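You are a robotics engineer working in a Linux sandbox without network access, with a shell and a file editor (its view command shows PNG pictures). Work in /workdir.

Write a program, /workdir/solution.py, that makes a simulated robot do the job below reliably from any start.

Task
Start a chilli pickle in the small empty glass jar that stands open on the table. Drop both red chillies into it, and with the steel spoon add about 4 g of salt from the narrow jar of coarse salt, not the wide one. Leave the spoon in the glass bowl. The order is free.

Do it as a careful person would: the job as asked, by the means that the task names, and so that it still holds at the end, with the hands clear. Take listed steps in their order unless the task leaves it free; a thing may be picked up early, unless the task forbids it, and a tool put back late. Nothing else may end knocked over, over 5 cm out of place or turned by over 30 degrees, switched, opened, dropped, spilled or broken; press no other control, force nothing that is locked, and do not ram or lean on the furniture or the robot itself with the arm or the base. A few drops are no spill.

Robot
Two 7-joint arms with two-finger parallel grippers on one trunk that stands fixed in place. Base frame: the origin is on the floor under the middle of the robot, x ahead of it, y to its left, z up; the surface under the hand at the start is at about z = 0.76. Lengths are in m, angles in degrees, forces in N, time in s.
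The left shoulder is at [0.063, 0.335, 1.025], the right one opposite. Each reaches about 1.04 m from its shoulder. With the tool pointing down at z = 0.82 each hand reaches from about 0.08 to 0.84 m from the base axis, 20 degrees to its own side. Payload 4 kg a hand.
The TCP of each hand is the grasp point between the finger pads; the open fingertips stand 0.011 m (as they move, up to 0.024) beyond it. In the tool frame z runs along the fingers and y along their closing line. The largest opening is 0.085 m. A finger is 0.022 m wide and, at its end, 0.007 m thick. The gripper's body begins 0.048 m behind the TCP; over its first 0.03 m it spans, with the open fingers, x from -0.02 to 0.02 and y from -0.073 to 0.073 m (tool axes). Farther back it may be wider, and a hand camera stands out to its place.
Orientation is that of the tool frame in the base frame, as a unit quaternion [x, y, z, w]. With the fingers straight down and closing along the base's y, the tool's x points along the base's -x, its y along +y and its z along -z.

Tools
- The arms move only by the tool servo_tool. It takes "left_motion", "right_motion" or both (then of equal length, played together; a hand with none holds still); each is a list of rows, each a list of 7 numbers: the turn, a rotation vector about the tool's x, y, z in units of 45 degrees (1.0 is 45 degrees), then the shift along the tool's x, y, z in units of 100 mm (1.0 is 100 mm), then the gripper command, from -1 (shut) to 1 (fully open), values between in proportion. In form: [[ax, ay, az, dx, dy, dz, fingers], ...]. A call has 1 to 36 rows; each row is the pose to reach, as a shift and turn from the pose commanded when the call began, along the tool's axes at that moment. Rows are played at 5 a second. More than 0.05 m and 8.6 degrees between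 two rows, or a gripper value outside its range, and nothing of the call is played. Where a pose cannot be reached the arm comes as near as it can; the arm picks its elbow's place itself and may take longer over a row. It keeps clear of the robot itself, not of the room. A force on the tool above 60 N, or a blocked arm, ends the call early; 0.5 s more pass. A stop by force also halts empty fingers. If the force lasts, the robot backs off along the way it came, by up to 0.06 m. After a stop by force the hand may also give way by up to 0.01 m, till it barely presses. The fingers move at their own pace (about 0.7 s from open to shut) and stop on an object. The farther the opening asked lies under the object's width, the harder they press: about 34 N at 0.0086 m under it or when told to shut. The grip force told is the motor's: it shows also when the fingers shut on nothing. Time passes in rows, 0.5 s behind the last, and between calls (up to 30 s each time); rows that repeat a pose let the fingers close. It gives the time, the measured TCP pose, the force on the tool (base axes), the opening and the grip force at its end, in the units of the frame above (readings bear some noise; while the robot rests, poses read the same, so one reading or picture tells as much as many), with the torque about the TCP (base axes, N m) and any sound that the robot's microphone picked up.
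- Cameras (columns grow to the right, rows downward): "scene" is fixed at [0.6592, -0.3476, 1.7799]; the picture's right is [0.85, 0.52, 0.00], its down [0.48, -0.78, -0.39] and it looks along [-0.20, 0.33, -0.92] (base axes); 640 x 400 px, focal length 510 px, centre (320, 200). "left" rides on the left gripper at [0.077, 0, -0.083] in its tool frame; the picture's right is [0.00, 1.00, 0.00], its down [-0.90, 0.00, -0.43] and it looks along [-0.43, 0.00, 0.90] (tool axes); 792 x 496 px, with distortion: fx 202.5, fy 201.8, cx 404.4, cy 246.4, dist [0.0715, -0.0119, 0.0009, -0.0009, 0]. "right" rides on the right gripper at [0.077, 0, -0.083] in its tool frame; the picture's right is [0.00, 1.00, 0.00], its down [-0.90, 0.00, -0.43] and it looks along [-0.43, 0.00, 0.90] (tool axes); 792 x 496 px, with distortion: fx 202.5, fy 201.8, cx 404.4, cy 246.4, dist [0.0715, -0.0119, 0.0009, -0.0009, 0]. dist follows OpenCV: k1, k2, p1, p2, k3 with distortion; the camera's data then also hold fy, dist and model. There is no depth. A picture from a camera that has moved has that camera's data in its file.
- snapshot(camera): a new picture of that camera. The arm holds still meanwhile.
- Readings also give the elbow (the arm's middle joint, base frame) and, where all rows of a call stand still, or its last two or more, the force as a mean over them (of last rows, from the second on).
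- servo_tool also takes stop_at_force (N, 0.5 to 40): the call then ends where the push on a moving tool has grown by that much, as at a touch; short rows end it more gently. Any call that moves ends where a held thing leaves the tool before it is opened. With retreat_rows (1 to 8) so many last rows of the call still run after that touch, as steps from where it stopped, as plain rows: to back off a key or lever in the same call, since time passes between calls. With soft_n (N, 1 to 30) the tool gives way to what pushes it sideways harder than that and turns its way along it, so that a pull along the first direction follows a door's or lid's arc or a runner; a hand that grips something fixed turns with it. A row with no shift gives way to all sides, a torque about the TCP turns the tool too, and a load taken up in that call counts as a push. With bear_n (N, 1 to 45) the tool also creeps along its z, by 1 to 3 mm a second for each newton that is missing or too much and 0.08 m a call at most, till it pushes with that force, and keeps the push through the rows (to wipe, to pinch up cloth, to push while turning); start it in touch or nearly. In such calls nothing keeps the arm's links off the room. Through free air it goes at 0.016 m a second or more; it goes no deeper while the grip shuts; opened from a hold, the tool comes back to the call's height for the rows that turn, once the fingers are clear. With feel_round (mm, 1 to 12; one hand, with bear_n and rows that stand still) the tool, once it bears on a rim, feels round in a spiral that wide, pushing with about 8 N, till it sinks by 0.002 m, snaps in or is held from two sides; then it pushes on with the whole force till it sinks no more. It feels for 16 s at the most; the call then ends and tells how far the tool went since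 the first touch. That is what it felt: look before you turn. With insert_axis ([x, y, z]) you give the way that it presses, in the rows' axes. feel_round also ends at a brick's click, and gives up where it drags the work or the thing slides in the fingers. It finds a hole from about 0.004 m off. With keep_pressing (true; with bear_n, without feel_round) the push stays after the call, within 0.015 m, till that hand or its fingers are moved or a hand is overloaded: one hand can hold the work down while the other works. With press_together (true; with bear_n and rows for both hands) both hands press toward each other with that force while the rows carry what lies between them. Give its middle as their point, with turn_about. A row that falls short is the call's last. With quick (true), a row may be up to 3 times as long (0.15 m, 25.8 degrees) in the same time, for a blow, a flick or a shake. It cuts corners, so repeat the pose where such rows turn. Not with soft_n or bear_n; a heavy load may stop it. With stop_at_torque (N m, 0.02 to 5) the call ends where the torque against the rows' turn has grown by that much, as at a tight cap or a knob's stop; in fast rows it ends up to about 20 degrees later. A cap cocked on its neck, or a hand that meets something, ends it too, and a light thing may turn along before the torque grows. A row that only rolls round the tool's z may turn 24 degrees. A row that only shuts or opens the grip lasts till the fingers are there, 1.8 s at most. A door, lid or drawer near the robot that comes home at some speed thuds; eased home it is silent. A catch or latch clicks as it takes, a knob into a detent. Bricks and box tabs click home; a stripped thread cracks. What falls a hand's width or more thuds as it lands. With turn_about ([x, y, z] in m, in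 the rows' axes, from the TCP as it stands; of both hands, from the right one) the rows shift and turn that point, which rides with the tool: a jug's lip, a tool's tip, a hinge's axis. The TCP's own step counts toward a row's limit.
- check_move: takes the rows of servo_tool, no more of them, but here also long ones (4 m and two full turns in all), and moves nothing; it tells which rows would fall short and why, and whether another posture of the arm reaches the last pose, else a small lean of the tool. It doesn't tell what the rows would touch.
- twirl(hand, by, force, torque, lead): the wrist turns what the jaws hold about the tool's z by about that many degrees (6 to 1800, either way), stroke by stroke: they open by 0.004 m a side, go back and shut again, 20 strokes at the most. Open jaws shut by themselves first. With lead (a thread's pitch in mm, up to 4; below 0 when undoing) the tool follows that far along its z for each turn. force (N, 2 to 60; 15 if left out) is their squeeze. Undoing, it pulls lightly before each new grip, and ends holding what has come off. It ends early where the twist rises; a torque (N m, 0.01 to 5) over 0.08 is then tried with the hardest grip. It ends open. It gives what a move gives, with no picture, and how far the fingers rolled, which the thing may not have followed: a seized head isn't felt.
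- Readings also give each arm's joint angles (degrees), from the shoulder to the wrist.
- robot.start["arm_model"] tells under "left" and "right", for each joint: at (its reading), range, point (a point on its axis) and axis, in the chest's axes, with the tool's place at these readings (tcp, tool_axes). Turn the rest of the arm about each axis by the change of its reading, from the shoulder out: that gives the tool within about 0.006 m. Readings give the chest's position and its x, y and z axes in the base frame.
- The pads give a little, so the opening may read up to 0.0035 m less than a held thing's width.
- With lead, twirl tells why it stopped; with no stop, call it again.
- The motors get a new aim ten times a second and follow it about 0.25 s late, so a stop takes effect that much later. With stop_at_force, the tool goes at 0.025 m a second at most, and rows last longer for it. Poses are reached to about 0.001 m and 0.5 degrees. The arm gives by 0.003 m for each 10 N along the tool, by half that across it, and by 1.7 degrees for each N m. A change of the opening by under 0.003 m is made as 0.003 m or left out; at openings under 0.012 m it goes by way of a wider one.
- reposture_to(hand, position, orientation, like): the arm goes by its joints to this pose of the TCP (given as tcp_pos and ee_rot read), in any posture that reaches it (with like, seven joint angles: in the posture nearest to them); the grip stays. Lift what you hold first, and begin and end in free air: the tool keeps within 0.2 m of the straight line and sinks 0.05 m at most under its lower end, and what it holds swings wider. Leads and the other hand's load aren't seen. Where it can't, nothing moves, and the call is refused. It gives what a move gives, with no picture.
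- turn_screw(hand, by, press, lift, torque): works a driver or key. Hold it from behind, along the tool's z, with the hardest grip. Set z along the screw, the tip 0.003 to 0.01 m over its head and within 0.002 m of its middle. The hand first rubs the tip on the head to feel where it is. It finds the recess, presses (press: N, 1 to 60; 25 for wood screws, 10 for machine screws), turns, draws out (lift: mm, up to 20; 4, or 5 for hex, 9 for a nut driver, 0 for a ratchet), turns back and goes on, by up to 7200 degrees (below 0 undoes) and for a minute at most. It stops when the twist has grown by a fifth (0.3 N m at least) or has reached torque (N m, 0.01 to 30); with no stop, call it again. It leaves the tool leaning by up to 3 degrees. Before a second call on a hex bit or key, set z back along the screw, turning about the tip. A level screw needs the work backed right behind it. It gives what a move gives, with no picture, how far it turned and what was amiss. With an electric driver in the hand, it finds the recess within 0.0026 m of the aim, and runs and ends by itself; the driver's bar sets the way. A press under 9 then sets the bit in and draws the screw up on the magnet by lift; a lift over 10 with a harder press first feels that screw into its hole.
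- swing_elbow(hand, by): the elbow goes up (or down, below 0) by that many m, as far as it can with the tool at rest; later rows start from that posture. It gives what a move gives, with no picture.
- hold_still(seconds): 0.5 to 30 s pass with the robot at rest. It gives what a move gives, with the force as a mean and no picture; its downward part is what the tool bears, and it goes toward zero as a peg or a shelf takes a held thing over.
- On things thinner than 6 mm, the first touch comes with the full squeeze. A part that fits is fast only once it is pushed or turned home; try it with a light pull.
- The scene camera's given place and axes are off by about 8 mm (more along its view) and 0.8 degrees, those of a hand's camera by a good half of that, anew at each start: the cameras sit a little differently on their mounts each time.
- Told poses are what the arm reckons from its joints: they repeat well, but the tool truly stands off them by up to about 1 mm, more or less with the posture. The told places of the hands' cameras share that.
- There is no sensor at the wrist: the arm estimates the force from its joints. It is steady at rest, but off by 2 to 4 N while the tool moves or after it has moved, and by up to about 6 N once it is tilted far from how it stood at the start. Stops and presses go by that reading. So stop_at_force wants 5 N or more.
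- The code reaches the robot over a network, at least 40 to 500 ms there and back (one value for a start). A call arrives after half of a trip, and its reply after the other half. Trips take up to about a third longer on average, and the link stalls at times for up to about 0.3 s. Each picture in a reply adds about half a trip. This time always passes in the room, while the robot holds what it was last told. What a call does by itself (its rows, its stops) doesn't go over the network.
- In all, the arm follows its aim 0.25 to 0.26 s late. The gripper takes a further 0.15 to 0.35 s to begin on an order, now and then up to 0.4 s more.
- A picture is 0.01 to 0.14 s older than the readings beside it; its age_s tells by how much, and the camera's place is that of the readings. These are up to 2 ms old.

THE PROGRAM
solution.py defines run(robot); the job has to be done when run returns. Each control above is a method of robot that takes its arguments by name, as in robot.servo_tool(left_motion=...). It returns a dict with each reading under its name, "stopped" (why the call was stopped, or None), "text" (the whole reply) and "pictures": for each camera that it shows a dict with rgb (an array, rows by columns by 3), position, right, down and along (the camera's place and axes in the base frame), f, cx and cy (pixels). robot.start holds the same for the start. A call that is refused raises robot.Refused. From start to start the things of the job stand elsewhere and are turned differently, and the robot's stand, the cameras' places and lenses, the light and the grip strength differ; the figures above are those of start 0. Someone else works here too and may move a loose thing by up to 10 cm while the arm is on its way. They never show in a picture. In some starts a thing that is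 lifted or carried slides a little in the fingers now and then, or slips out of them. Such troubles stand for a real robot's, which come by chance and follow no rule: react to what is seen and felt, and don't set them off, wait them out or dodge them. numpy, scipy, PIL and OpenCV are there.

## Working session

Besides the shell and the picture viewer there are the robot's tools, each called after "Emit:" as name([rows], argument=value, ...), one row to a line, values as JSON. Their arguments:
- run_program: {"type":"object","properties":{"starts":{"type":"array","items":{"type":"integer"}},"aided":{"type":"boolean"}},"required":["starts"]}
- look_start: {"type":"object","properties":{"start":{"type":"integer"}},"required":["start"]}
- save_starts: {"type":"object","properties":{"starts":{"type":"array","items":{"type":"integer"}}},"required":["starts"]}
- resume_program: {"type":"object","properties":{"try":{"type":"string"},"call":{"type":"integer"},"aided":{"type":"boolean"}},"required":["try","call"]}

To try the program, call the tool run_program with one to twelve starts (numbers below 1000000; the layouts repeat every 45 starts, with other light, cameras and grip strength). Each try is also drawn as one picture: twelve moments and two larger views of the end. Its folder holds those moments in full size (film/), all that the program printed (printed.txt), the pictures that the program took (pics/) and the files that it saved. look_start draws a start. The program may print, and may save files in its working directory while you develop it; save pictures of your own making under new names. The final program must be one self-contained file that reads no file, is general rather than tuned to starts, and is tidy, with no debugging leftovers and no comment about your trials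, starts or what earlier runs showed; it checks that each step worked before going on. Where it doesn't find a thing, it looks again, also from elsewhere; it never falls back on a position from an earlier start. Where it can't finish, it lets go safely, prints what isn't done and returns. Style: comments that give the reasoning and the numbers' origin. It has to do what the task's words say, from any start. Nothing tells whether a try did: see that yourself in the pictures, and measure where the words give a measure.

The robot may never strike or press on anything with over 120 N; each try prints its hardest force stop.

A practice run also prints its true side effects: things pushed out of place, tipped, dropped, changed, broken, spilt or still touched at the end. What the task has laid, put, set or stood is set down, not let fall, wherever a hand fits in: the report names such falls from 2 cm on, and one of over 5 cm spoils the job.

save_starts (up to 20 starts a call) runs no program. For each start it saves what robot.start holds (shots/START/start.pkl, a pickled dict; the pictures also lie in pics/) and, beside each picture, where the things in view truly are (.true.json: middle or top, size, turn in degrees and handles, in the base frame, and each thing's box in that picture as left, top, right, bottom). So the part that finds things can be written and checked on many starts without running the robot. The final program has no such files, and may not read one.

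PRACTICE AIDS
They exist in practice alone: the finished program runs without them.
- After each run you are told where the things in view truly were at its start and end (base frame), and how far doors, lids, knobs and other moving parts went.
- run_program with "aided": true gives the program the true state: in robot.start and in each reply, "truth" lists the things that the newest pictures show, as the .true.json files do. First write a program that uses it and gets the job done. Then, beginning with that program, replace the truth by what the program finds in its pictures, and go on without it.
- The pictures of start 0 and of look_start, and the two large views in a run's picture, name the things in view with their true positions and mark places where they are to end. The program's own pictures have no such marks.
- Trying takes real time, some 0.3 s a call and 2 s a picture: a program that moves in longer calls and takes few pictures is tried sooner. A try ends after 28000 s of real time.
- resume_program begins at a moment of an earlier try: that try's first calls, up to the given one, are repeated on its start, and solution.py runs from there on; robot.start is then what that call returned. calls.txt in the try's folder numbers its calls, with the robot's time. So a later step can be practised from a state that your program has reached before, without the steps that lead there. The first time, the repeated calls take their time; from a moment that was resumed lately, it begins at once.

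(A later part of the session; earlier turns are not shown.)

Emit:
run_program(starts=[98,110,111,112,113,114,115,116,117,118,119,120])

```text
start 98: the program ran to its end; ended at 338 s after 201 calls; force stops 0; side effects: none; picture: runs/038_start98/film.png
truly, at the start (base frame, m): chilli middle [0.41, 0.039, 0.763], turned -6.0 degrees; empty jar middle [0.635, -0.004, 0.819], turned 68.0 degrees; chilli middle [0.411, -0.291, 0.764], turned -23.0 degrees; spoon middle [0.683, 0.21, 0.8], turned 13.0 degrees; salt jar middle [0.796, 0.047, 0.821], turned -34.0 degrees; glass bowl middle [0.638, 0.208, 0.787], turned -90.0 degrees; turmeric slice middle [0.497, -0.064, 0.767], turned 50.0 degrees; turmeric slice middle [0.519, -0.047, 0.773], turned -170.0 degrees; turmeric slice middle [0.502, -0.03, 0.768], turned 120.0 degrees; chilli middle [0.509, -0.153, 0.764], turned -90.0 degrees; blue saucer middle [0.515, -0.055, 0.769], turned -90.0 degrees; turmeric slice middle [0.517, -0.05, 0.768], turned -90.0 degrees; turmeric slice middle [0.526, -0.072, 0.769], turned -20.0 degrees; chilli middle [0.509, -0.223, 0.763], turned -95.0 degrees; candle middle [0.49, 0.215, 0.782], turned -90.0 degrees; ginger slice middle [0.499, 0.069, 0.768], turned -20.0 degrees
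truly, at the end (base frame, m): chilli middle [0.648, -0.012, 0.808], turned 113.0 degrees; empty jar middle [0.635, -0.004, 0.819], turned 68.0 degrees; chilli middle [0.64, 0.001, 0.792], turned 153.0 degrees; spoon middle [0.609, 0.182, 0.799], turned -138.0 degrees; salt jar middle [0.787, 0.083, 0.821], turned -55.0 degrees; glass bowl middle [0.639, 0.21, 0.787], turned -90.0 degrees; turmeric slice middle [0.519, -0.047, 0.773], turned -170.0 degrees; turmeric slice middle [0.526, -0.072, 0.769], turned -20.0 degrees; turmeric slice middle [0.517, -0.05, 0.768], turned -90.0 degrees; turmeric slice middle [0.497, -0.064, 0.767], turned 50.0 degrees; blue saucer middle [0.515, -0.055, 0.769], turned -90.0 degrees; turmeric slice middle [0.502, -0.03, 0.768], turned 120.0 degrees; chilli middle [0.509, -0.153, 0.764], turned -90.0 degrees; lemon wedge middle [0.521, 0.431, 0.77], turned -85.0 degrees; ginger slice middle [0.527, 0.059, 0.767], turned 50.0 degrees; lemon wedge middle [0.552, 0.431, 0.771], turned -88.0 degrees
In the jar: about 3.7 g of salt and 2 red chillies.

start 110: the program ran to its end; ended at 378 s after 216 calls; force stops 0; side effects: none; picture: runs/038_start110/film.png
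truly, at the start (base frame, m): chilli middle [0.441, 0.059, 0.763], turned 166.0 degrees; empty jar middle [0.832, 0.019, 0.819], turned 5.0 degrees; chilli middle [0.319, 0.082, 0.764], turned 139.0 degrees; spoon middle [0.733, 0.21, 0.8], turned 13.0 degrees; salt jar middle [0.97, 0.126, 0.821], turned 171.0 degrees; glass bowl middle [0.688, 0.208, 0.787], turned -90.0 degrees; turmeric slice middle [0.547, -0.064, 0.767], turned 50.0 degrees; chilli middle [0.559, -0.153, 0.764], turned -90.0 degrees; turmeric slice middle [0.569, -0.047, 0.773], turned -170.0 degrees; turmeric slice middle [0.576, -0.072, 0.769], turned -20.0 degrees; turmeric slice middle [0.552, -0.03, 0.768], turned 120.0 degrees; blue saucer middle [0.565, -0.055, 0.769], turned -90.0 degrees; turmeric slice middle [0.567, -0.05, 0.768], turned -90.0 degrees; candle middle [0.54, 0.215, 0.782], turned -90.0 degrees; chilli middle [0.559, -0.223, 0.763], turned -95.0 degrees; chilli middle [0.558, -0.285, 0.763], turned -89.0 degrees
truly, at the end (base frame, m): chilli middle [0.815, 0.045, 0.796], turned -12.0 degrees; empty jar middle [0.815, 0.047, 0.819], turned 5.0 degrees; chilli middle [0.801, 0.052, 0.802], turned -86.0 degrees; spoon middle [0.678, 0.169, 0.799], turned -109.0 degrees; salt jar middle [0.969, 0.126, 0.821], turned 173.0 degrees; glass bowl middle [0.689, 0.209, 0.787], turned -90.0 degrees; leafy twig middle [0.684, 0.132, 0.766], turned -90.0 degrees; ginger slice middle [0.583, 0.09, 0.768], turned 120.0 degrees; chilli middle [0.558, -0.285, 0.763], turned -89.0 degrees; ginger slice middle [0.577, 0.059, 0.767], turned 50.0 degrees; chilli middle [0.559, -0.223, 0.763], turned -95.0 degrees; ginger slice middle [0.554, 0.097, 0.773], turned -170.0 degrees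; white saucer middle [0.565, 0.08, 0.769], turned -90.0 degrees; ginger slice middle [0.552, 0.098, 0.768], turned -90.0 degrees; turmeric root middle [0.559, -0.384, 0.768], turned -90.0 degrees; ginger slice middle [0.549, 0.069, 0.768], turned -20.0 degrees
In the jar: about 3.7 g of salt and 2 red chillies.

start 111: the program ran to its end; ended at 290 s after 169 calls; force stops 0; side effects: none; picture: runs/038_start111/film.png
truly, at the start (base frame, m): chilli middle [0.413, -0.184, 0.763], turned 68.0 degrees; empty jar middle [0.684, -0.184, 0.819], turned 80.0 degrees; chilli middle [0.299, -0.198, 0.764], turned 133.0 degrees; spoon middle [0.733, 0.21, 0.8], turned 13.0 degrees; salt jar middle [0.847, 0.328, 0.821], turned -36.0 degrees; glass bowl middle [0.688, 0.208, 0.787], turned -90.0 degrees; candle middle [0.54, 0.215, 0.782], turned -90.0 degrees; ginger slice middle [0.554, 0.097, 0.773], turned -170.0 degrees; ginger slice middle [0.552, 0.098, 0.768], turned -90.0 degrees; ginger slice middle [0.549, 0.069, 0.768], turned -20.0 degrees; white saucer middle [0.565, 0.08, 0.769], turned -90.0 degrees; ginger slice middle [0.583, 0.09, 0.768], turned 120.0 degrees; ginger slice middle [0.577, 0.059, 0.767], turned 50.0 degrees; turmeric slice middle [0.552, -0.03, 0.768], turned 120.0 degrees; turmeric slice middle [0.569, -0.047, 0.773], turned -170.0 degrees; leafy twig middle [0.684, 0.132, 0.766], turned -90.0 degrees
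truly, at the end (base frame, m): chilli middle [0.684, -0.182, 0.796], turned 92.0 degrees; empty jar middle [0.684, -0.184, 0.819], turned 80.0 degrees; chilli middle [0.687, -0.183, 0.791], turned -180.0 degrees; spoon middle [0.667, 0.174, 0.799], turned -125.0 degrees; salt jar middle [0.846, 0.327, 0.821], turned -33.0 degrees; glass bowl middle [0.689, 0.21, 0.787], turned -90.0 degrees; chilli middle [0.559, -0.223, 0.763], turned -95.0 degrees; chilli middle [0.559, -0.153, 0.764], turned -90.0 degrees; chilli middle [0.558, -0.285, 0.763], turned -89.0 degrees; lemon wedge middle [0.632, 0.431, 0.77], turned -100.0 degrees; turmeric slice middle [0.576, -0.072, 0.769], turned -20.0 degrees; lemon wedge middle [0.602, 0.431, 0.771], turned -88.0 degrees; turmeric slice middle [0.547, -0.064, 0.767], turned 50.0 degrees; turmeric slice middle [0.569, -0.047, 0.773], turned -170.0 degrees; blue saucer middle [0.565, -0.055, 0.769], turned -90.0 degrees; turmeric slice middle [0.567, -0.05, 0.768], turned -90.0 degrees
In the jar: about 3.9 g of salt and 2 red chillies.

start 112: the program ran to its end; ended at 390 s after 184 calls; force stops 0; side effects: none; picture: runs/038_start112/film.png
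truly, at the start (base frame, m): chilli middle [0.396, 0.069, 0.763], turned 24.0 degrees; empty jar middle [0.675, -0.071, 0.819], turned -88.0 degrees; chilli middle [0.271, -0.136, 0.764], turned -11.0 degrees; spoon middle [0.683, 0.16, 0.8], turned 13.0 degrees; salt jar middle [0.982, 0.15, 0.821], turned 89.0 degrees; glass bowl middle [0.638, 0.158, 0.787], turned -90.0 degrees; chilli middle [0.509, -0.203, 0.764], turned -90.0 degrees; turmeric slice middle [0.497, -0.114, 0.767], turned 50.0 degrees; turmeric slice middle [0.519, -0.097, 0.773], turned -170.0 degrees; turmeric slice middle [0.526, -0.122, 0.769], turned -20.0 degrees; blue saucer middle [0.515, -0.105, 0.769], turned -90.0 degrees; turmeric slice middle [0.517, -0.1, 0.768], turned -90.0 degrees; turmeric slice middle [0.502, -0.08, 0.768], turned 120.0 degrees; chilli middle [0.509, -0.273, 0.763], turned -95.0 degrees; candle middle [0.49, 0.165, 0.782], turned -90.0 degrees; chilli middle [0.508, -0.335, 0.763], turned -89.0 degrees
truly, at the end (base frame, m): chilli middle [0.674, -0.075, 0.796], turned 74.0 degrees; empty jar middle [0.675, -0.071, 0.819], turned -88.0 degrees; chilli middle [0.679, -0.07, 0.792], turned -119.0 degrees; spoon middle [0.608, 0.134, 0.799], turned -140.0 degrees; salt jar middle [0.981, 0.149, 0.821], turned 89.0 degrees; glass bowl middle [0.64, 0.16, 0.787], turned -90.0 degrees; turmeric slice middle [0.519, -0.097, 0.773], turned -170.0 degrees; turmeric slice middle [0.526, -0.122, 0.769], turned -20.0 degrees; turmeric slice middle [0.517, -0.1, 0.768], turned -90.0 degrees; blue saucer middle [0.515, -0.105, 0.769], turned -90.0 degrees; turmeric slice middle [0.497, -0.114, 0.767], turned 50.0 degrees; turmeric slice middle [0.502, -0.08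, 0.768], turned 120.0 degrees; chilli middle [0.509, -0.203, 0.764], turned -90.0 degrees; ginger slice middle [0.527, 0.009, 0.767], turned 50.0 degrees; ginger slice middle [0.499, 0.019, 0.768], turned -20.0 degrees; chilli middle [0.509, -0.273, 0.763], turned -95.0 degrees
In the jar: about 4.3 g of salt and 2 red chillies.

start 113: the program ran to its end; ended at 362 s after 240 calls; force stops 0; side effects: none; picture: runs/038_start113/film.png
truly, at the start (base frame, m): chilli middle [0.425, -0.104, 0.763], turned -167.0 degrees; empty jar middle [0.792, -0.021, 0.819], turned 154.0 degrees; chilli middle [0.289, -0.267, 0.764], turned 60.0 degrees; spoon middle [0.683, 0.16, 0.8], turned 13.0 degrees; salt jar middle [0.965, 0.308, 0.821], turned -42.0 degrees; glass bowl middle [0.638, 0.158, 0.787], turned -90.0 degrees; turmeric slice middle [0.519, -0.097, 0.773], turned -170.0 degrees; turmeric slice middle [0.497, -0.114, 0.767], turned 50.0 degrees; turmeric slice middle [0.502, -0.08, 0.768], turned 120.0 degrees; turmeric slice middle [0.526, -0.122, 0.769], turned -20.0 degrees; turmeric slice middle [0.517, -0.1, 0.768], turned -90.0 degrees; blue saucer middle [0.515, -0.105, 0.769], turned -90.0 degrees; chilli middle [0.509, -0.203, 0.764], turned -90.0 degrees; ginger slice middle [0.499, 0.019, 0.768], turned -20.0 degrees; chilli middle [0.509, -0.273, 0.763], turned -95.0 degrees; ginger slice middle [0.527, 0.009, 0.767], turned 50.0 degrees
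truly, at the end (base frame, m): chilli middle [0.82, 0.01, 0.797], turned -69.0 degrees; empty jar middle [0.822, 0.006, 0.819], turned 153.0 degrees; chilli middle [0.828, 0.003, 0.793], turned -136.0 degrees; spoon middle [0.617, 0.126, 0.799], turned -125.0 degrees; salt jar middle [0.966, 0.306, 0.821], turned -42.0 degrees; glass bowl middle [0.64, 0.161, 0.787], turned -90.0 degrees; leafy twig middle [0.634, 0.082, 0.766], turned -90.0 degrees; chilli middle [0.509, -0.273, 0.763], turned -95.0 degrees; chilli middle [0.508, -0.335, 0.763], turned -89.0 degrees; chilli middle [0.509, -0.203, 0.764], turned -90.0 degrees; garlic bulb middle [0.666, -0.365, 0.771], turned 35.0 degrees; garlic bulb middle [0.656, -0.399, 0.772], turned -127.0 degrees; ginger slice middle [0.533, 0.04, 0.768], turned 120.0 degrees; ginger slice middle [0.527, 0.009, 0.767], turned 50.0 degrees; garlic bulb middle [0.692, -0.392, 0.772], turned -156.0 degrees; turmeric root middle [0.509, -0.434, 0.768], turned -90.0 degrees
In the jar: about 3.8 g of salt and 2 red chillies.

start 114: the program ran to its end; ended at 270 s after 164 calls; force stops 0; side effects: none; picture: runs/038_start114/film.png
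truly, at the start (base frame, m): chilli middle [0.453, -0.027, 0.763], turned 143.0 degrees; empty jar middle [0.669, -0.3, 0.819], turned -11.0 degrees; chilli middle [0.407, -0.448, 0.764], turned -145.0 degrees; spoon middle [0.733, 0.11, 0.8], turned 13.0 degrees; salt jar middle [0.888, 0.102, 0.821], turned -40.0 degrees; glass bowl middle [0.688, 0.108, 0.787], turned -90.0 degrees; candle middle [0.54, 0.115, 0.782], turned -90.0 degrees; ginger slice middle [0.554, -0.003, 0.773], turned -170.0 degrees; ginger slice middle [0.552, -0.002, 0.768], turned -90.0 degrees; ginger slice middle [0.549, -0.031, 0.768], turned -20.0 degrees; white saucer middle [0.565, -0.02, 0.769], turned -90.0 degrees; ginger slice middle [0.583, -0.01, 0.768], turned 120.0 degrees; ginger slice middle [0.577, -0.041, 0.767], turned 50.0 degrees; leafy twig middle [0.684, 0.032, 0.766], turned -90.0 degrees; lemon wedge middle [0.571, 0.331, 0.77], turned -85.0 degrees; chilli middle [0.559, -0.253, 0.764], turned -90.0 degrees
truly, at the end (base frame, m): chilli middle [0.668, -0.298, 0.8], turned 60.0 degrees; empty jar middle [0.668, -0.299, 0.819], turned -11.0 degrees; chilli middle [0.672, -0.3, 0.792], turned -147.0 degrees; spoon middle [0.654, 0.087, 0.799], turned -144.0 degrees; salt jar middle [0.888, 0.102, 0.821], turned -28.0 degrees; glass bowl middle [0.689, 0.109, 0.787], turned -90.0 degrees; chilli middle [0.559, -0.323, 0.763], turned -95.0 degrees; chilli middle [0.559, -0.253, 0.764], turned -90.0 degrees; chilli middle [0.558, -0.385, 0.763], turned -89.0 degrees; turmeric slice middle [0.576, -0.172, 0.769], turned -20.0 degrees; turmeric slice middle [0.547, -0.164, 0.767], turned 50.0 degrees; turmeric slice middle [0.569, -0.147, 0.773], turned -170.0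 degrees; blue saucer middle [0.565, -0.155, 0.769], turned -90.0 degrees; leafy twig middle [0.684, 0.032, 0.766], turned -90.0 degrees; turmeric slice middle [0.567, -0.15, 0.768], turned -90.0 degrees; turmeric slice middle [0.552, -0.13, 0.768], turned 120.0 degrees
In the jar: about 3.7 g of salt and 2 red chillies.

start 115: the program ran to its end; ended at 355 s after 193 calls; force stops 0; side effects: none; picture: runs/038_start115/film.png
truly, at the start (base frame, m): chilli middle [1.16, -0.54, 0.763], turned 140.0 degrees; empty jar middle [0.992, -0.015, 0.819], turned -85.0 degrees; chilli middle [1.377, -0.496, 0.764], turned -66.0 degrees; spoon middle [0.84, -0.117, 0.8], turned 103.0 degrees; salt jar middle [0.87, 0.256, 0.821], turned 0.0 degrees; glass bowl middle [0.842, -0.162, 0.787], turned 0.0 degrees; steel bowl middle [0.555, 0.03, 0.815], turned 0.0 degrees
truly, at the end (base frame, m): chilli middle [1.16, -0.54, 0.763], turned 140.0 degrees; empty jar middle [0.957, -0.033, 0.819], turned -85.0 degrees; chilli middle [1.377, -0.496, 0.764], turned -66.0 degrees; spoon middle [0.819, -0.19, 0.799], turned -137.0 degrees; salt jar middle [0.869, 0.257, 0.821], turned -5.0 degrees; glass bowl middle [0.848, -0.161, 0.787], turned -1.0 degrees; leafy twig middle [0.918, -0.166, 0.766], turned 0.0 degrees; candle middle [0.835, -0.31, 0.782], turned 0.0 degrees; ginger slice middle [0.96, -0.267, 0.768], turned -150.0 degrees; ginger slice middle [0.952, -0.296, 0.773], turned -80.0 degrees; white saucer middle [0.97, -0.285, 0.769], turned 0.0 degrees; ginger slice middle [0.991, -0.273, 0.767], turned 140.0 degrees; ginger slice middle [0.952, -0.298, 0.768], turned 0.0 degrees; lemon wedge middle [0.618, -0.218, 0.77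], turned -10.0 degrees; steel bowl middle [0.555, 0.03, 0.815], turned 0.0 degrees; ginger slice middle [0.981, -0.301, 0.768], turned 70.0 degrees
Trying again: 1 out of reach.
Trying again: 1 out of reach.
Trying again: 1 out of reach.
Trying again: 1 out of reach.
Not done: drop both red chillies in (1 out of reach).
In the jar: about 4.0 g of salt and 0 red chillies.

start 116: the program ran to its end; ended at 393 s after 212 calls; force stops 0; side effects: none; picture: runs/038_start116/film.png
truly, at the start (base frame, m): chilli middle [0.282, -0.27, 0.763], turned 26.0 degrees; empty jar middle [0.636, -0.088, 0.819], turned -168.0 degrees; chilli middle [0.387, -0.23, 0.764], turned -71.0 degrees; spoon middle [0.683, 0.16, 0.8], turned 13.0 degrees; salt jar middle [0.971, 0.038, 0.821], turned -71.0 degrees; glass bowl middle [0.638, 0.158, 0.787], turned -90.0 degrees; candle middle [0.49, 0.165, 0.782], turned -90.0 degrees; ginger slice middle [0.504, 0.047, 0.773], turned -170.0 degrees; ginger slice middle [0.502, 0.048, 0.768], turned -90.0 degrees; ginger slice middle [0.499, 0.019, 0.768], turned -20.0 degrees; ginger slice middle [0.533, 0.04, 0.768], turned 120.0 degrees; white saucer middle [0.515, 0.03, 0.769], turned -90.0 degrees; ginger slice middle [0.527, 0.009, 0.767], turned 50.0 degrees; leafy twig middle [0.634, 0.082, 0.766], turned -90.0 degrees; chilli middle [0.509, -0.203, 0.764], turned -90.0 degrees; turmeric slice middle [0.497, -0.114, 0.767], turned 50.0 degrees
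truly, at the end (base frame, m): chilli middle [0.634, -0.095, 0.797], turned 102.0 degrees; empty jar middle [0.637, -0.088, 0.819], turned -168.0 degrees; chilli middle [0.641, -0.088, 0.794], turned -66.0 degrees; spoon middle [0.608, 0.134, 0.799], turned -141.0 degrees; salt jar middle [0.97, 0.036, 0.821], turned -71.0 degrees; glass bowl middle [0.64, 0.16, 0.787], turned -90.0 degrees; turmeric slice middle [0.519, -0.097, 0.773], turned -170.0 degrees; turmeric slice middle [0.526, -0.122, 0.769], turned -20.0 degrees; turmeric slice middle [0.497, -0.114, 0.767], turned 50.0 degrees; turmeric slice middle [0.517, -0.1, 0.768], turned -90.0 degrees; blue saucer middle [0.515, -0.105, 0.769], turned -90.0 degrees; turmeric slice middle [0.502, -0.08, 0.768], turned 120.0 degrees; chilli middle [0.509, -0.203, 0.764], turned -90.0 degrees; chilli middle [0.509, -0.273, 0.763], turned -95.0 degrees; ginger slice middle [0.527, 0.009, 0.767], turned 50.0 degrees; ginger slice middle [0.499, 0.019, 0.768], turned -20.0 degrees
In the jar: about 3.6 g of salt and 2 red chillies.

start 117: the program ran to its end; ended at 341 s after 201 calls; force stops 0; side effects: none; picture: runs/038_start117/film.png
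truly, at the start (base frame, m): chilli middle [0.335, -0.294, 0.763], turned 95.0 degrees; empty jar middle [0.653, -0.081, 0.819], turned -78.0 degrees; chilli middle [0.32, -0.121, 0.764], turned -88.0 degrees; spoon middle [0.683, 0.16, 0.8], turned 13.0 degrees; salt jar middle [0.986, 0.108, 0.821], turned -162.0 degrees; glass bowl middle [0.638, 0.158, 0.787], turned -90.0 degrees; candle middle [0.49, 0.165, 0.782], turned -90.0 degrees; chilli middle [0.509, -0.203, 0.764], turned -90.0 degrees; turmeric slice middle [0.497, -0.114, 0.767], turned 50.0 degrees; ginger slice middle [0.504, 0.047, 0.773], turned -170.0 degrees; chilli middle [0.509, -0.273, 0.763], turned -95.0 degrees; turmeric slice middle [0.519, -0.097, 0.773], turned -170.0 degrees; turmeric slice middle [0.526, -0.122, 0.769], turned -20.0 degrees; ginger slice middle [0.502, 0.048, 0.768], turned -90.0 degrees; blue saucer middle [0.515, -0.105, 0.769], turned -90.0 degrees; turmeric slice middle [0.517, -0.1, 0.768], turned -90.0 degrees
truly, at the end (base frame, m): chilli middle [0.664, -0.075, 0.806], turned 131.0 degrees; empty jar middle [0.653, -0.08, 0.819], turned -78.0 degrees; chilli middle [0.646, -0.067, 0.801], turned -27.0 degrees; spoon middle [0.61, 0.133, 0.799], turned -141.0 degrees; salt jar middle [0.985, 0.107, 0.821], turned -157.0 degrees; glass bowl middle [0.64, 0.161, 0.787], turned -91.0 degrees; turmeric slice middle [0.519, -0.097, 0.773], turned -170.0 degrees; turmeric slice middle [0.526, -0.122, 0.769], turned -20.0 degrees; turmeric slice middle [0.517, -0.1, 0.768], turned -90.0 degrees; blue saucer middle [0.515, -0.105, 0.769], turned -90.0 degrees; turmeric slice middle [0.497, -0.114, 0.767], turned 50.0 degrees; turmeric slice middle [0.502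, -0.08, 0.768], turned 120.0 degrees; chilli middle [0.509, -0.203, 0.764], turned -90.0 degrees; ginger slice middle [0.527, 0.009, 0.767], turned 50.0 degrees; chilli middle [0.509, -0.273, 0.763], turned -95.0 degrees; ginger slice middle [0.499, 0.019, 0.768], turned -20.0 degrees
In the jar: about 3.6 g of salt and 2 red chillies.

start 118: the program ran to its end; ended at 344 s after 194 calls; force stops 0; side effects: none; picture: runs/038_start118/film.png
truly, at the start (base frame, m): chilli middle [0.399, 0.081, 0.763], turned 116.0 degrees; empty jar middle [0.644, -0.06, 0.819], turned -39.0 degrees; chilli middle [0.302, -0.256, 0.764], turned -81.0 degrees; spoon middle [0.683, 0.16, 0.8], turned 13.0 degrees; salt jar middle [0.978, 0.25, 0.821], turned -162.0 degrees; glass bowl middle [0.638, 0.158, 0.787], turned -90.0 degrees; candle middle [0.49, 0.165, 0.782], turned -90.0 degrees; turmeric slice middle [0.519, -0.097, 0.773], turned -170.0 degrees; turmeric slice middle [0.497, -0.114, 0.767], turned 50.0 degrees; turmeric slice middle [0.502, -0.08, 0.768], turned 120.0 degrees; turmeric slice middle [0.526, -0.122, 0.769], turned -20.0 degrees; turmeric slice middle [0.517, -0.1, 0.768], turned -90.0 degrees; blue saucer middle [0.515, -0.105, 0.769], turned -90.0 degrees; chilli middle [0.509, -0.203, 0.764], turned -90.0 degrees; ginger slice middle [0.504, 0.047, 0.773], turned -170.0 degrees; ginger slice middle [0.502, 0.048, 0.768], turned -90.0 degrees
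truly, at the end (base frame, m): chilli middle [0.642, -0.065, 0.797], turned -7.0 degrees; empty jar middle [0.644, -0.06, 0.819], turned -39.0 degrees; chilli middle [0.651, -0.061, 0.793], turned -118.0 degrees; spoon middle [0.608, 0.13, 0.799], turned -141.0 degrees; salt jar middle [0.978, 0.249, 0.821], turned -166.0 degrees; glass bowl middle [0.638, 0.158, 0.787], turned -90.0 degrees; turmeric slice middle [0.519, -0.097, 0.773], turned -170.0 degrees; turmeric slice middle [0.526, -0.122, 0.769], turned -20.0 degrees; turmeric slice middle [0.517, -0.1, 0.768], turned -90.0 degrees; blue saucer middle [0.515, -0.105, 0.769], turned -90.0 degrees; turmeric slice middle [0.497, -0.114, 0.767], turned 50.0 degrees; turmeric slice middle [0.502, -0.08, 0.768], turned 120.0 degrees; chilli middle [0.509, -0.203, 0.764], turned -90.0 degrees; ginger slice middle [0.527, 0.009, 0.767], turned 50.0 degrees; steel bowl middle [0.83, 0.445, 0.815], turned -90.0 degrees; ginger slice middle [0.499, 0.019, 0.768], turned -20.0 degrees
In the jar: about 3.9 g of salt and 2 red chillies.

start 119: the program ran to its end; ended at 406 s after 192 calls; force stops 0; side effects: none; picture: runs/038_start119/film.png
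truly, at the start (base frame, m): chilli middle [0.318, 0.094, 0.763], turned -4.0 degrees; empty jar middle [0.783, 0.048, 0.819], turned 115.0 degrees; chilli middle [0.246, -0.108, 0.764], turned 172.0 degrees; spoon middle [0.683, 0.21, 0.8], turned 13.0 degrees; salt jar middle [0.871, 0.185, 0.821], turned 77.0 degrees; glass bowl middle [0.638, 0.208, 0.787], turned -90.0 degrees; candle middle [0.49, 0.215, 0.782], turned -90.0 degrees; turmeric slice middle [0.497, -0.064, 0.767], turned 50.0 degrees; turmeric slice middle [0.519, -0.047, 0.773], turned -170.0 degrees; turmeric slice middle [0.526, -0.072, 0.769], turned -20.0 degrees; chilli middle [0.509, -0.153, 0.764], turned -90.0 degrees; turmeric slice middle [0.517, -0.05, 0.768], turned -90.0 degrees; blue saucer middle [0.515, -0.055, 0.769], turned -90.0 degrees; turmeric slice middle [0.502, -0.03, 0.768], turned 120.0 degrees; lemon wedge middle [0.521, 0.432, 0.77], turned -85.0 degrees; lemon wedge middle [0.552, 0.431, 0.771], turned -88.0 degrees
truly, at the end (base frame, m): chilli middle [0.798, 0.079, 0.796], turned 91.0 degrees; empty jar middle [0.798, 0.078, 0.819], turned 114.0 degrees; chilli middle [0.801, 0.079, 0.791], turned 161.0 degrees; spoon middle [0.619, 0.176, 0.799], turned -124.0 degrees; salt jar middle [0.871, 0.185, 0.821], turned 77.0 degrees; glass bowl middle [0.64, 0.211, 0.787], turned -90.0 degrees; leafy twig middle [0.634, 0.132, 0.766], turned -90.0 degrees; chilli middle [0.508, -0.285, 0.763], turned -89.0 degrees; chilli middle [0.509, -0.223, 0.763], turned -95.0 degrees; garlic bulb middle [0.666, -0.315, 0.771], turned 35.0 degrees; garlic bulb middle [0.656, -0.349, 0.772], turned -127.0 degrees; ginger slice middle [0.533, 0.09, 0.768], turned 120.0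 degrees; turmeric root middle [0.51, -0.384, 0.768], turned -90.0 degrees; ginger slice middle [0.527, 0.059, 0.767], turned 50.0 degrees; garlic bulb middle [0.692, -0.342, 0.772], turned -156.0 degrees; ginger slice middle [0.504, 0.098, 0.773], turned -170.0 degrees
In the jar: about 4.1 g of salt and 2 red chillies.

start 120: the program ran to its end; ended at 473 s after 216 calls; force stops 0; side effects: none; picture: runs/038_start120/film.png
truly, at the start (base frame, m): chilli middle [0.382, 0.096, 0.763], turned 100.0 degrees; empty jar middle [0.635, -0.169, 0.819], turned 101.0 degrees; chilli middle [0.361, -0.235, 0.764], turned -99.0 degrees; spoon middle [0.683, 0.21, 0.8], turned 13.0 degrees; salt jar middle [0.913, 0.247, 0.821], turned 173.0 degrees; glass bowl middle [0.638, 0.208, 0.787], turned -90.0 degrees; candle middle [0.49, 0.215, 0.782], turned -90.0 degrees; ginger slice middle [0.504, 0.097, 0.773], turned -170.0 degrees; ginger slice middle [0.502, 0.098, 0.768], turned -90.0 degrees; ginger slice middle [0.499, 0.069, 0.768], turned -20.0 degrees; white saucer middle [0.515, 0.08, 0.769], turned -90.0 degrees; ginger slice middle [0.533, 0.09, 0.768], turned 120.0 degrees; ginger slice middle [0.527, 0.059, 0.767], turned 50.0 degrees; leafy twig middle [0.634, 0.132, 0.766], turned -90.0 degrees; turmeric slice middle [0.502, -0.03, 0.768], turned 120.0 degrees; lemon wedge middle [0.521, 0.431, 0.77], turned -85.0 degrees
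truly, at the end (base frame, m): chilli middle [0.634, -0.171, 0.797], turned 131.0 degrees; empty jar middle [0.635, -0.168, 0.819], turned 101.0 degrees; chilli middle [0.637, -0.166, 0.792], turned -100.0 degrees; spoon middle [0.61, 0.182, 0.799], turned -138.0 degrees; salt jar middle [0.913, 0.248, 0.821], turned 174.0 degrees; glass bowl middle [0.64, 0.211, 0.787], turned -90.0 degrees; chilli middle [0.509, -0.223, 0.763], turned -95.0 degrees; chilli middle [0.508, -0.285, 0.763], turned -89.0 degrees; chilli middle [0.509, -0.153, 0.764], turned -90.0 degrees; turmeric root middle [0.509, -0.384, 0.768], turned -90.0 degrees; garlic bulb middle [0.666, -0.315, 0.771], turned 35.0 degrees; garlic bulb middle [0.656, -0.349, 0.772], turned -127.0 degrees; turmeric slice middle [0.526, -0.072, 0.769], turned -20.0 degrees; turmeric slice middle [0.497, -0.064, 0.767], turned 50.0 degrees; garlic bulb middle [0.692, -0.342, 0.772], turned -156.0 degrees; turmeric root middle [0.498, -0.431, 0.768], turned -90.0 degrees
In the jar: about 3.8 g of salt and 2 red chillies.
```

```bash
cd /workdir && python3 dev/floor.py 038 2 110 111 112 113 && cp view/a.png view/f1.png && python3 dev/floor.py 038 2 114 116 117 118 && cp view/a.png view/f2.png && python3 dev/floor.py 038 2 119 120 98 115 && cp view/a.png view/f3.png
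```

```text
cal 110 894 5.2
110 [('094', 5.13, 0), ('130', 2.75, np.float64(2.54)), ('163', 3.61, np.float64(3.61))]
cal 111 915 5.0
111 [('072', 5.89, 0), ('098', 3.04, np.float64(3.07)), ('118', 3.52, np.float64(4.31))]
cal 112 853 4.3
112 [('091', 5.42, 0), ('113', 3.71, np.float64(3.69)), ('135', 4.18, np.float64(4.59))]
cal 113 880 4.8
113 [('168', 1.71, 0), ('191', 3.71, np.float64(3.94))]
cal 114 894 5.1
114 [('086', 3.9, 0), ('106', 3.52, np.float64(3.94))]
cal 116 834 5.2
116 [('087', 4.18, 0), ('126', 2.38, np.float64(2.13)), ('145', 3.14, np.float64(3.12)), ('165', 3.52, np.float64(3.36))]
cal 117 818 4.5
117 [('105', 4.66, 0), ('126', 3.14, np.float64(2.87)), ('148', 3.9, np.float64(3.36))]
cal 118 935 4.0
118 [('080', 4.75, 0), ('102', 3.04, np.float64(2.62)), ('121', 3.52, np.float64(3.41)), ('145', 3.9, np.float64(3.66))]
cal 119 809 4.9
119 [('104', 3.8, 0), ('126', 3.14, np.float64(3.44)), ('147', 3.8, np.float64(4.43))]
cal 120 824 4.9
120 [('090', 4.56, 0), ('111', 2.66, np.float64(3.12)), ('151', 2.94, np.float64(3.36)), ('175', 3.8, np.float64(4.02))]
cal 98 748 4.1
98 [('070', 5.04, 0), ('102', 3.9, np.float64(4.1))]
cal 115 565 3.6
115 [('108', 4.84, 0), ('131', 3.8, np.float64(3.36)), ('169', 4.46, np.float64(3.85))]
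```

View /workdir/view/f1.png

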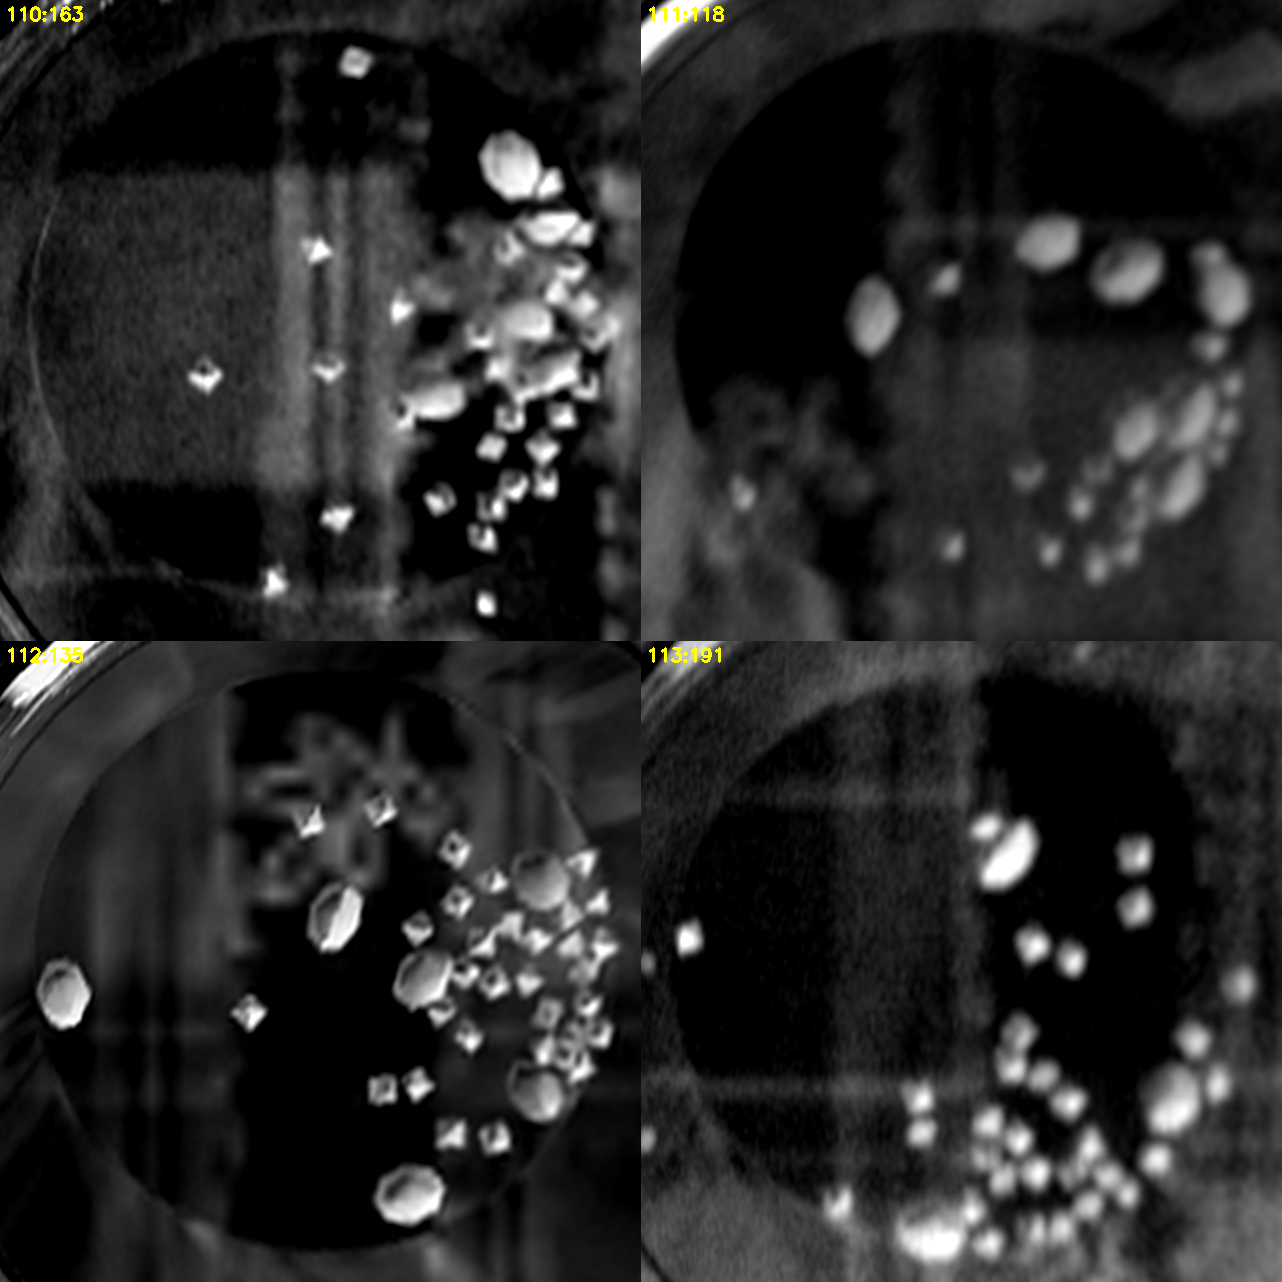

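View /workdir/view/f2.png

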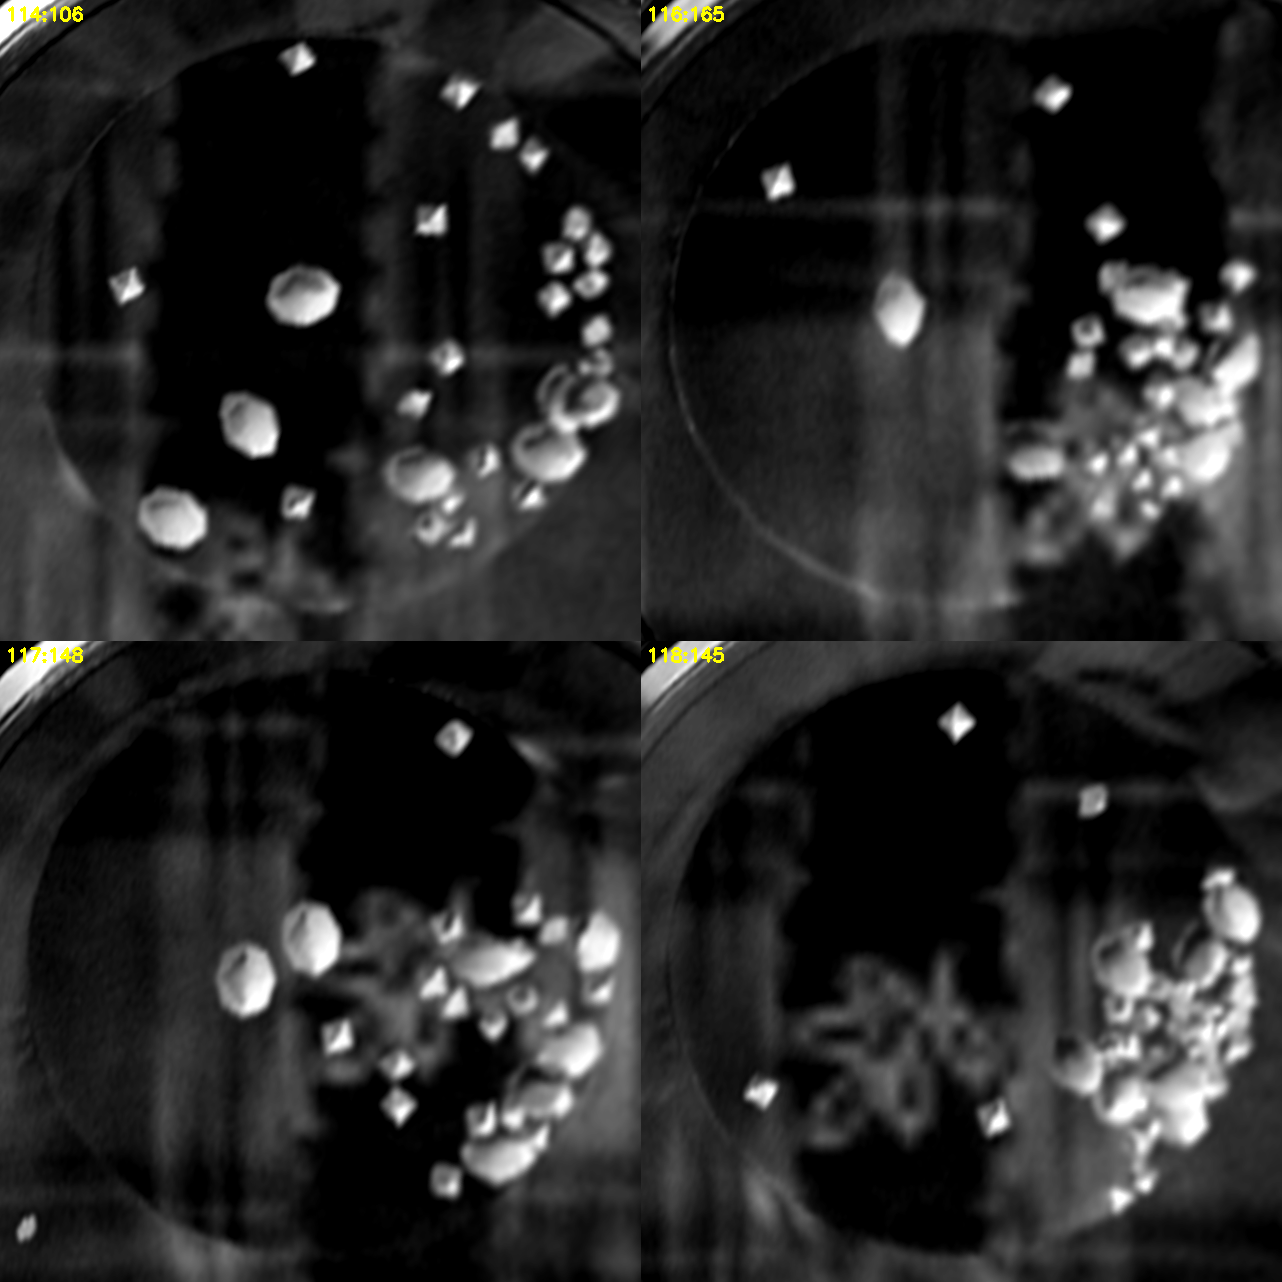

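View /workdir/view/f3.png

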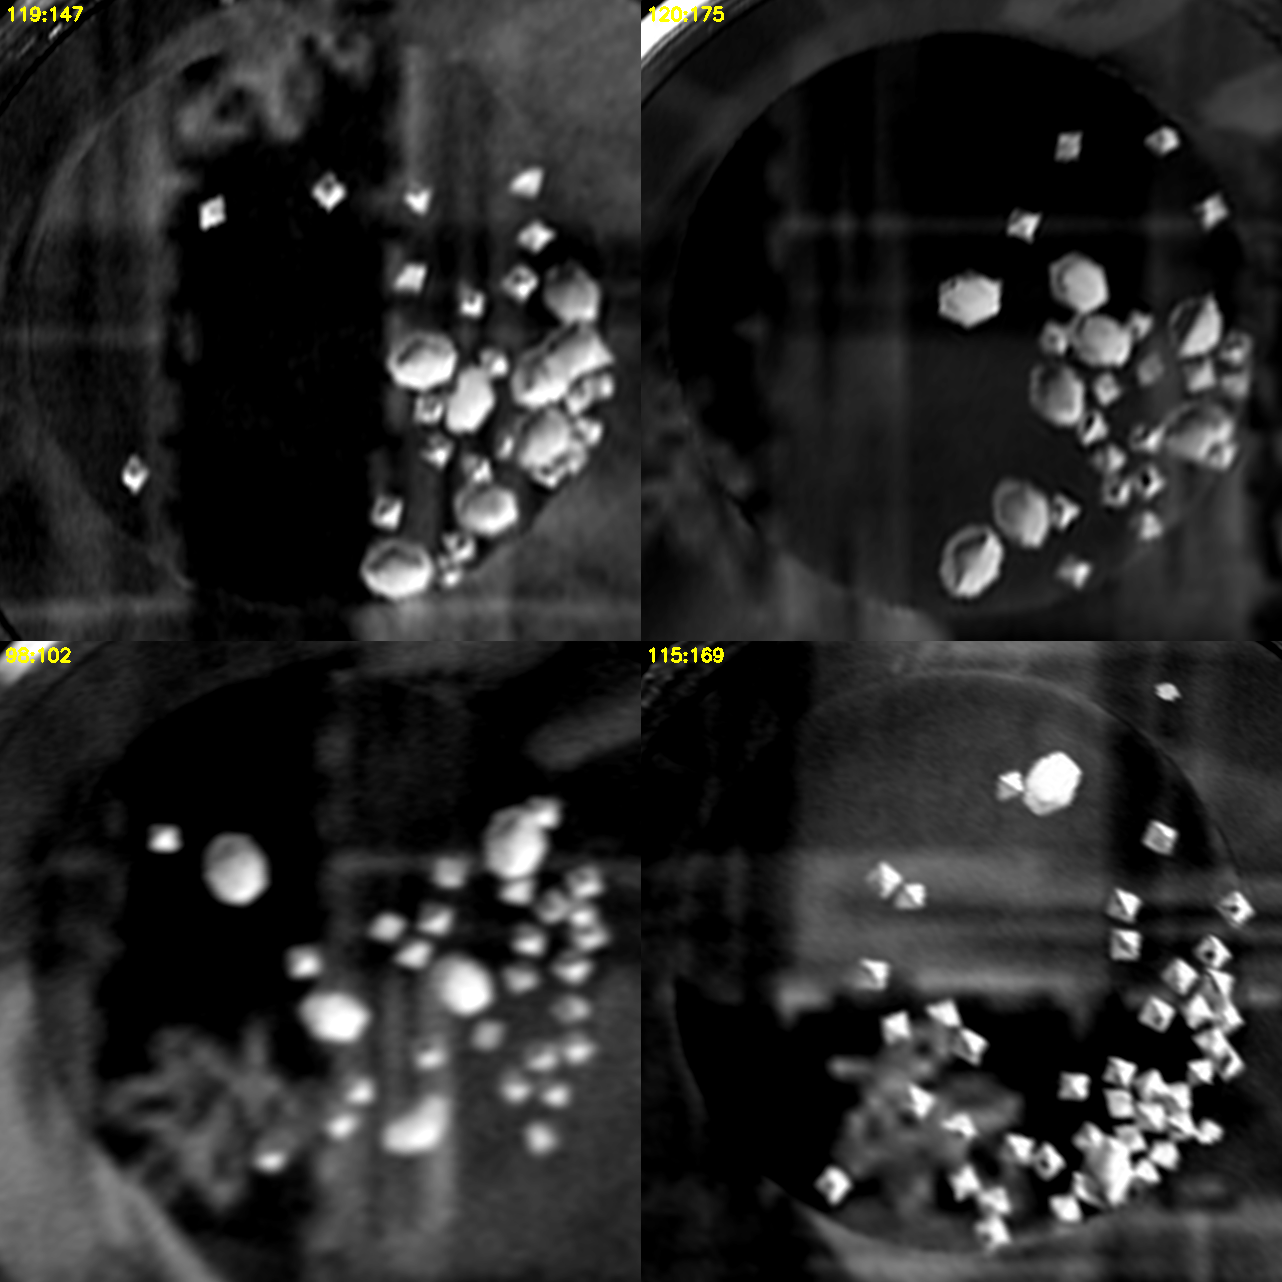

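```bash
cd /workdir && ls runs/038_start120/film | tr '\n' ' ' && python3 - <<'E'
import cv2,glob,numpy as np
ims=[]
for s in [98]+list(range(110,121)):
    fs=sorted(f for f in glob.glob(f'runs/038_start{s}/film/*.png'))
    f=[x for x in fs if 'scene' in x] or fs
    im=cv2.resize(cv2.imread(f[-1]),(533,333),interpolation=cv2.INTER_AREA); cv2.putText(im,str(s),(5,25),0,0.8,(0,255,255),2); ims.append(im)
cv2.imwrite('view/a.png',np.vstack([np.hstack(ims[i:i+3]) for i in range(0,12,3)]))
E
echo; cmp solution.py runs/038_start120/solution.py && echo "solution.py is the one tried"; grep -nE "open\(|pickle\.|truth|DEBUG|TAG\(|TRUTH|imread|imwrite|start [0-9]|run 0" solution.py; sed -n 1,30p solution.py; rm -rf __pycache__
```

```text
00_0s.png 01_34s.png 02_50s.png 03_80s.png 04_104s.png 05_126s.png 06_169s.png 07_208s.png 08_258s.png 09_327s.png 10_385s.png 11_473s.png 
solution.py is the one tried
"""Starts a chilli pickle: about 4 g of salt and both red chillies go into the small empty jar.

The two hand cameras find everything, after they have been set right against the tablecloth. The right hand takes
the spoon; the left one tilts the narrow salt jar toward it. Each spoonful is tipped out deep in the pickle jar,
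and the grains on its floor are counted until they make up 4 g. Then the salt jar and the spoon go back, and the
chillies are dropped in. Every step looks again just before it acts, and checks afterwards what it has done.

Lengths are in m and angles in degrees unless a comment says otherwise; a pose is a 4 by 4 matrix in the base
frame. The things' sizes are measured from pictures of them; their places are found anew each time.
"""
import itertools

import cv2
import numpy as np
from scipy import ndimage
from scipy.optimize import least_squares
from scipy.spatial import cKDTree
from scipy.spatial.transform import Rotation

UP = np.array([0.0, 0.0, 1.0])
HANDS = ("left", "right")
OTHER = {"left": "right", "right": "left"}
TABLE = 0.76


def unit(v):
    v = np.asarray(v, float)
    return v / np.linalg.norm(v)
```

View /workdir/runs/038_start120/film.png

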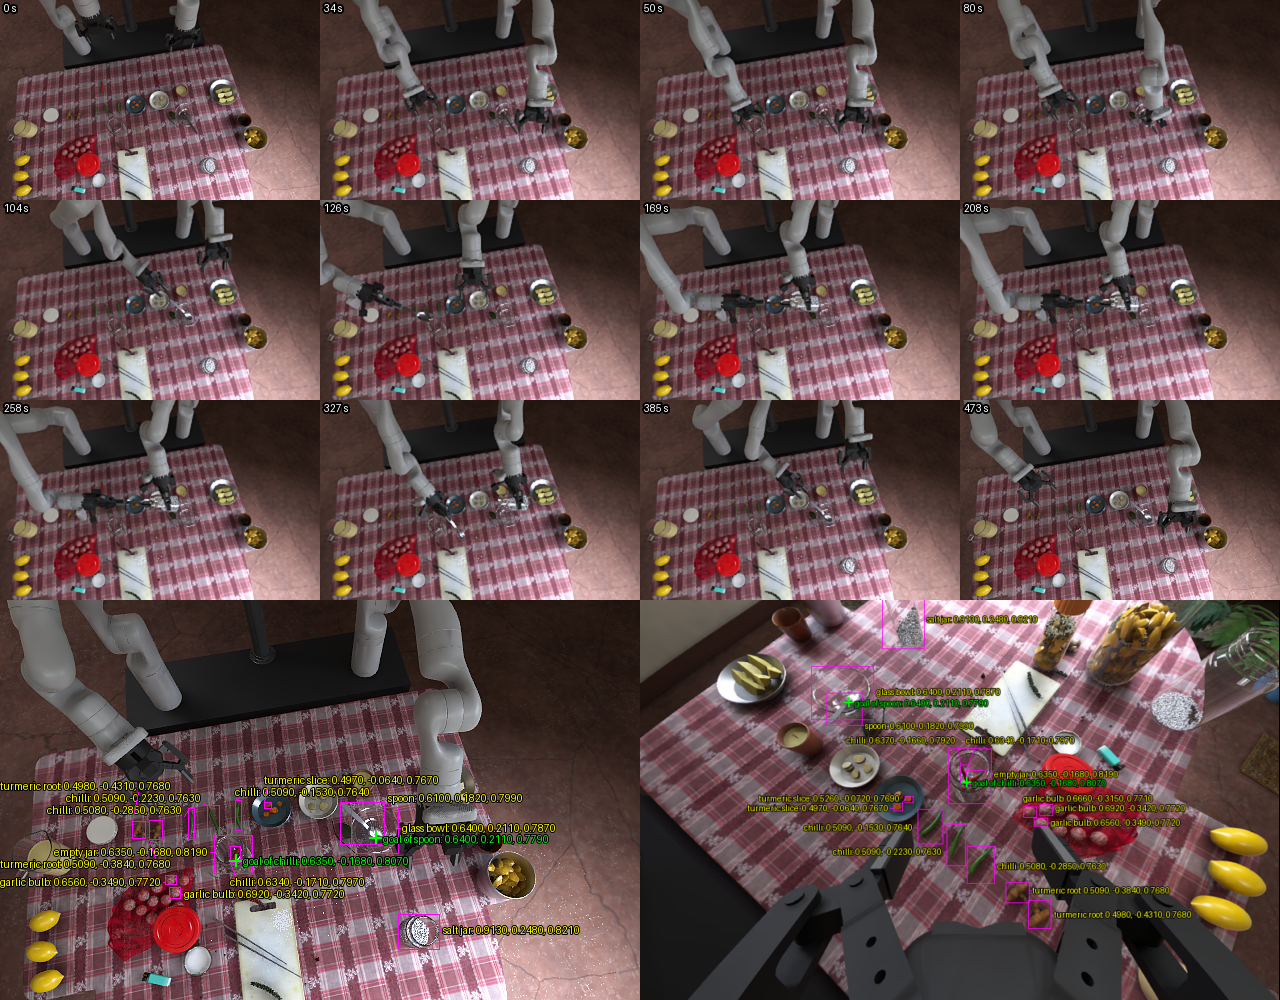

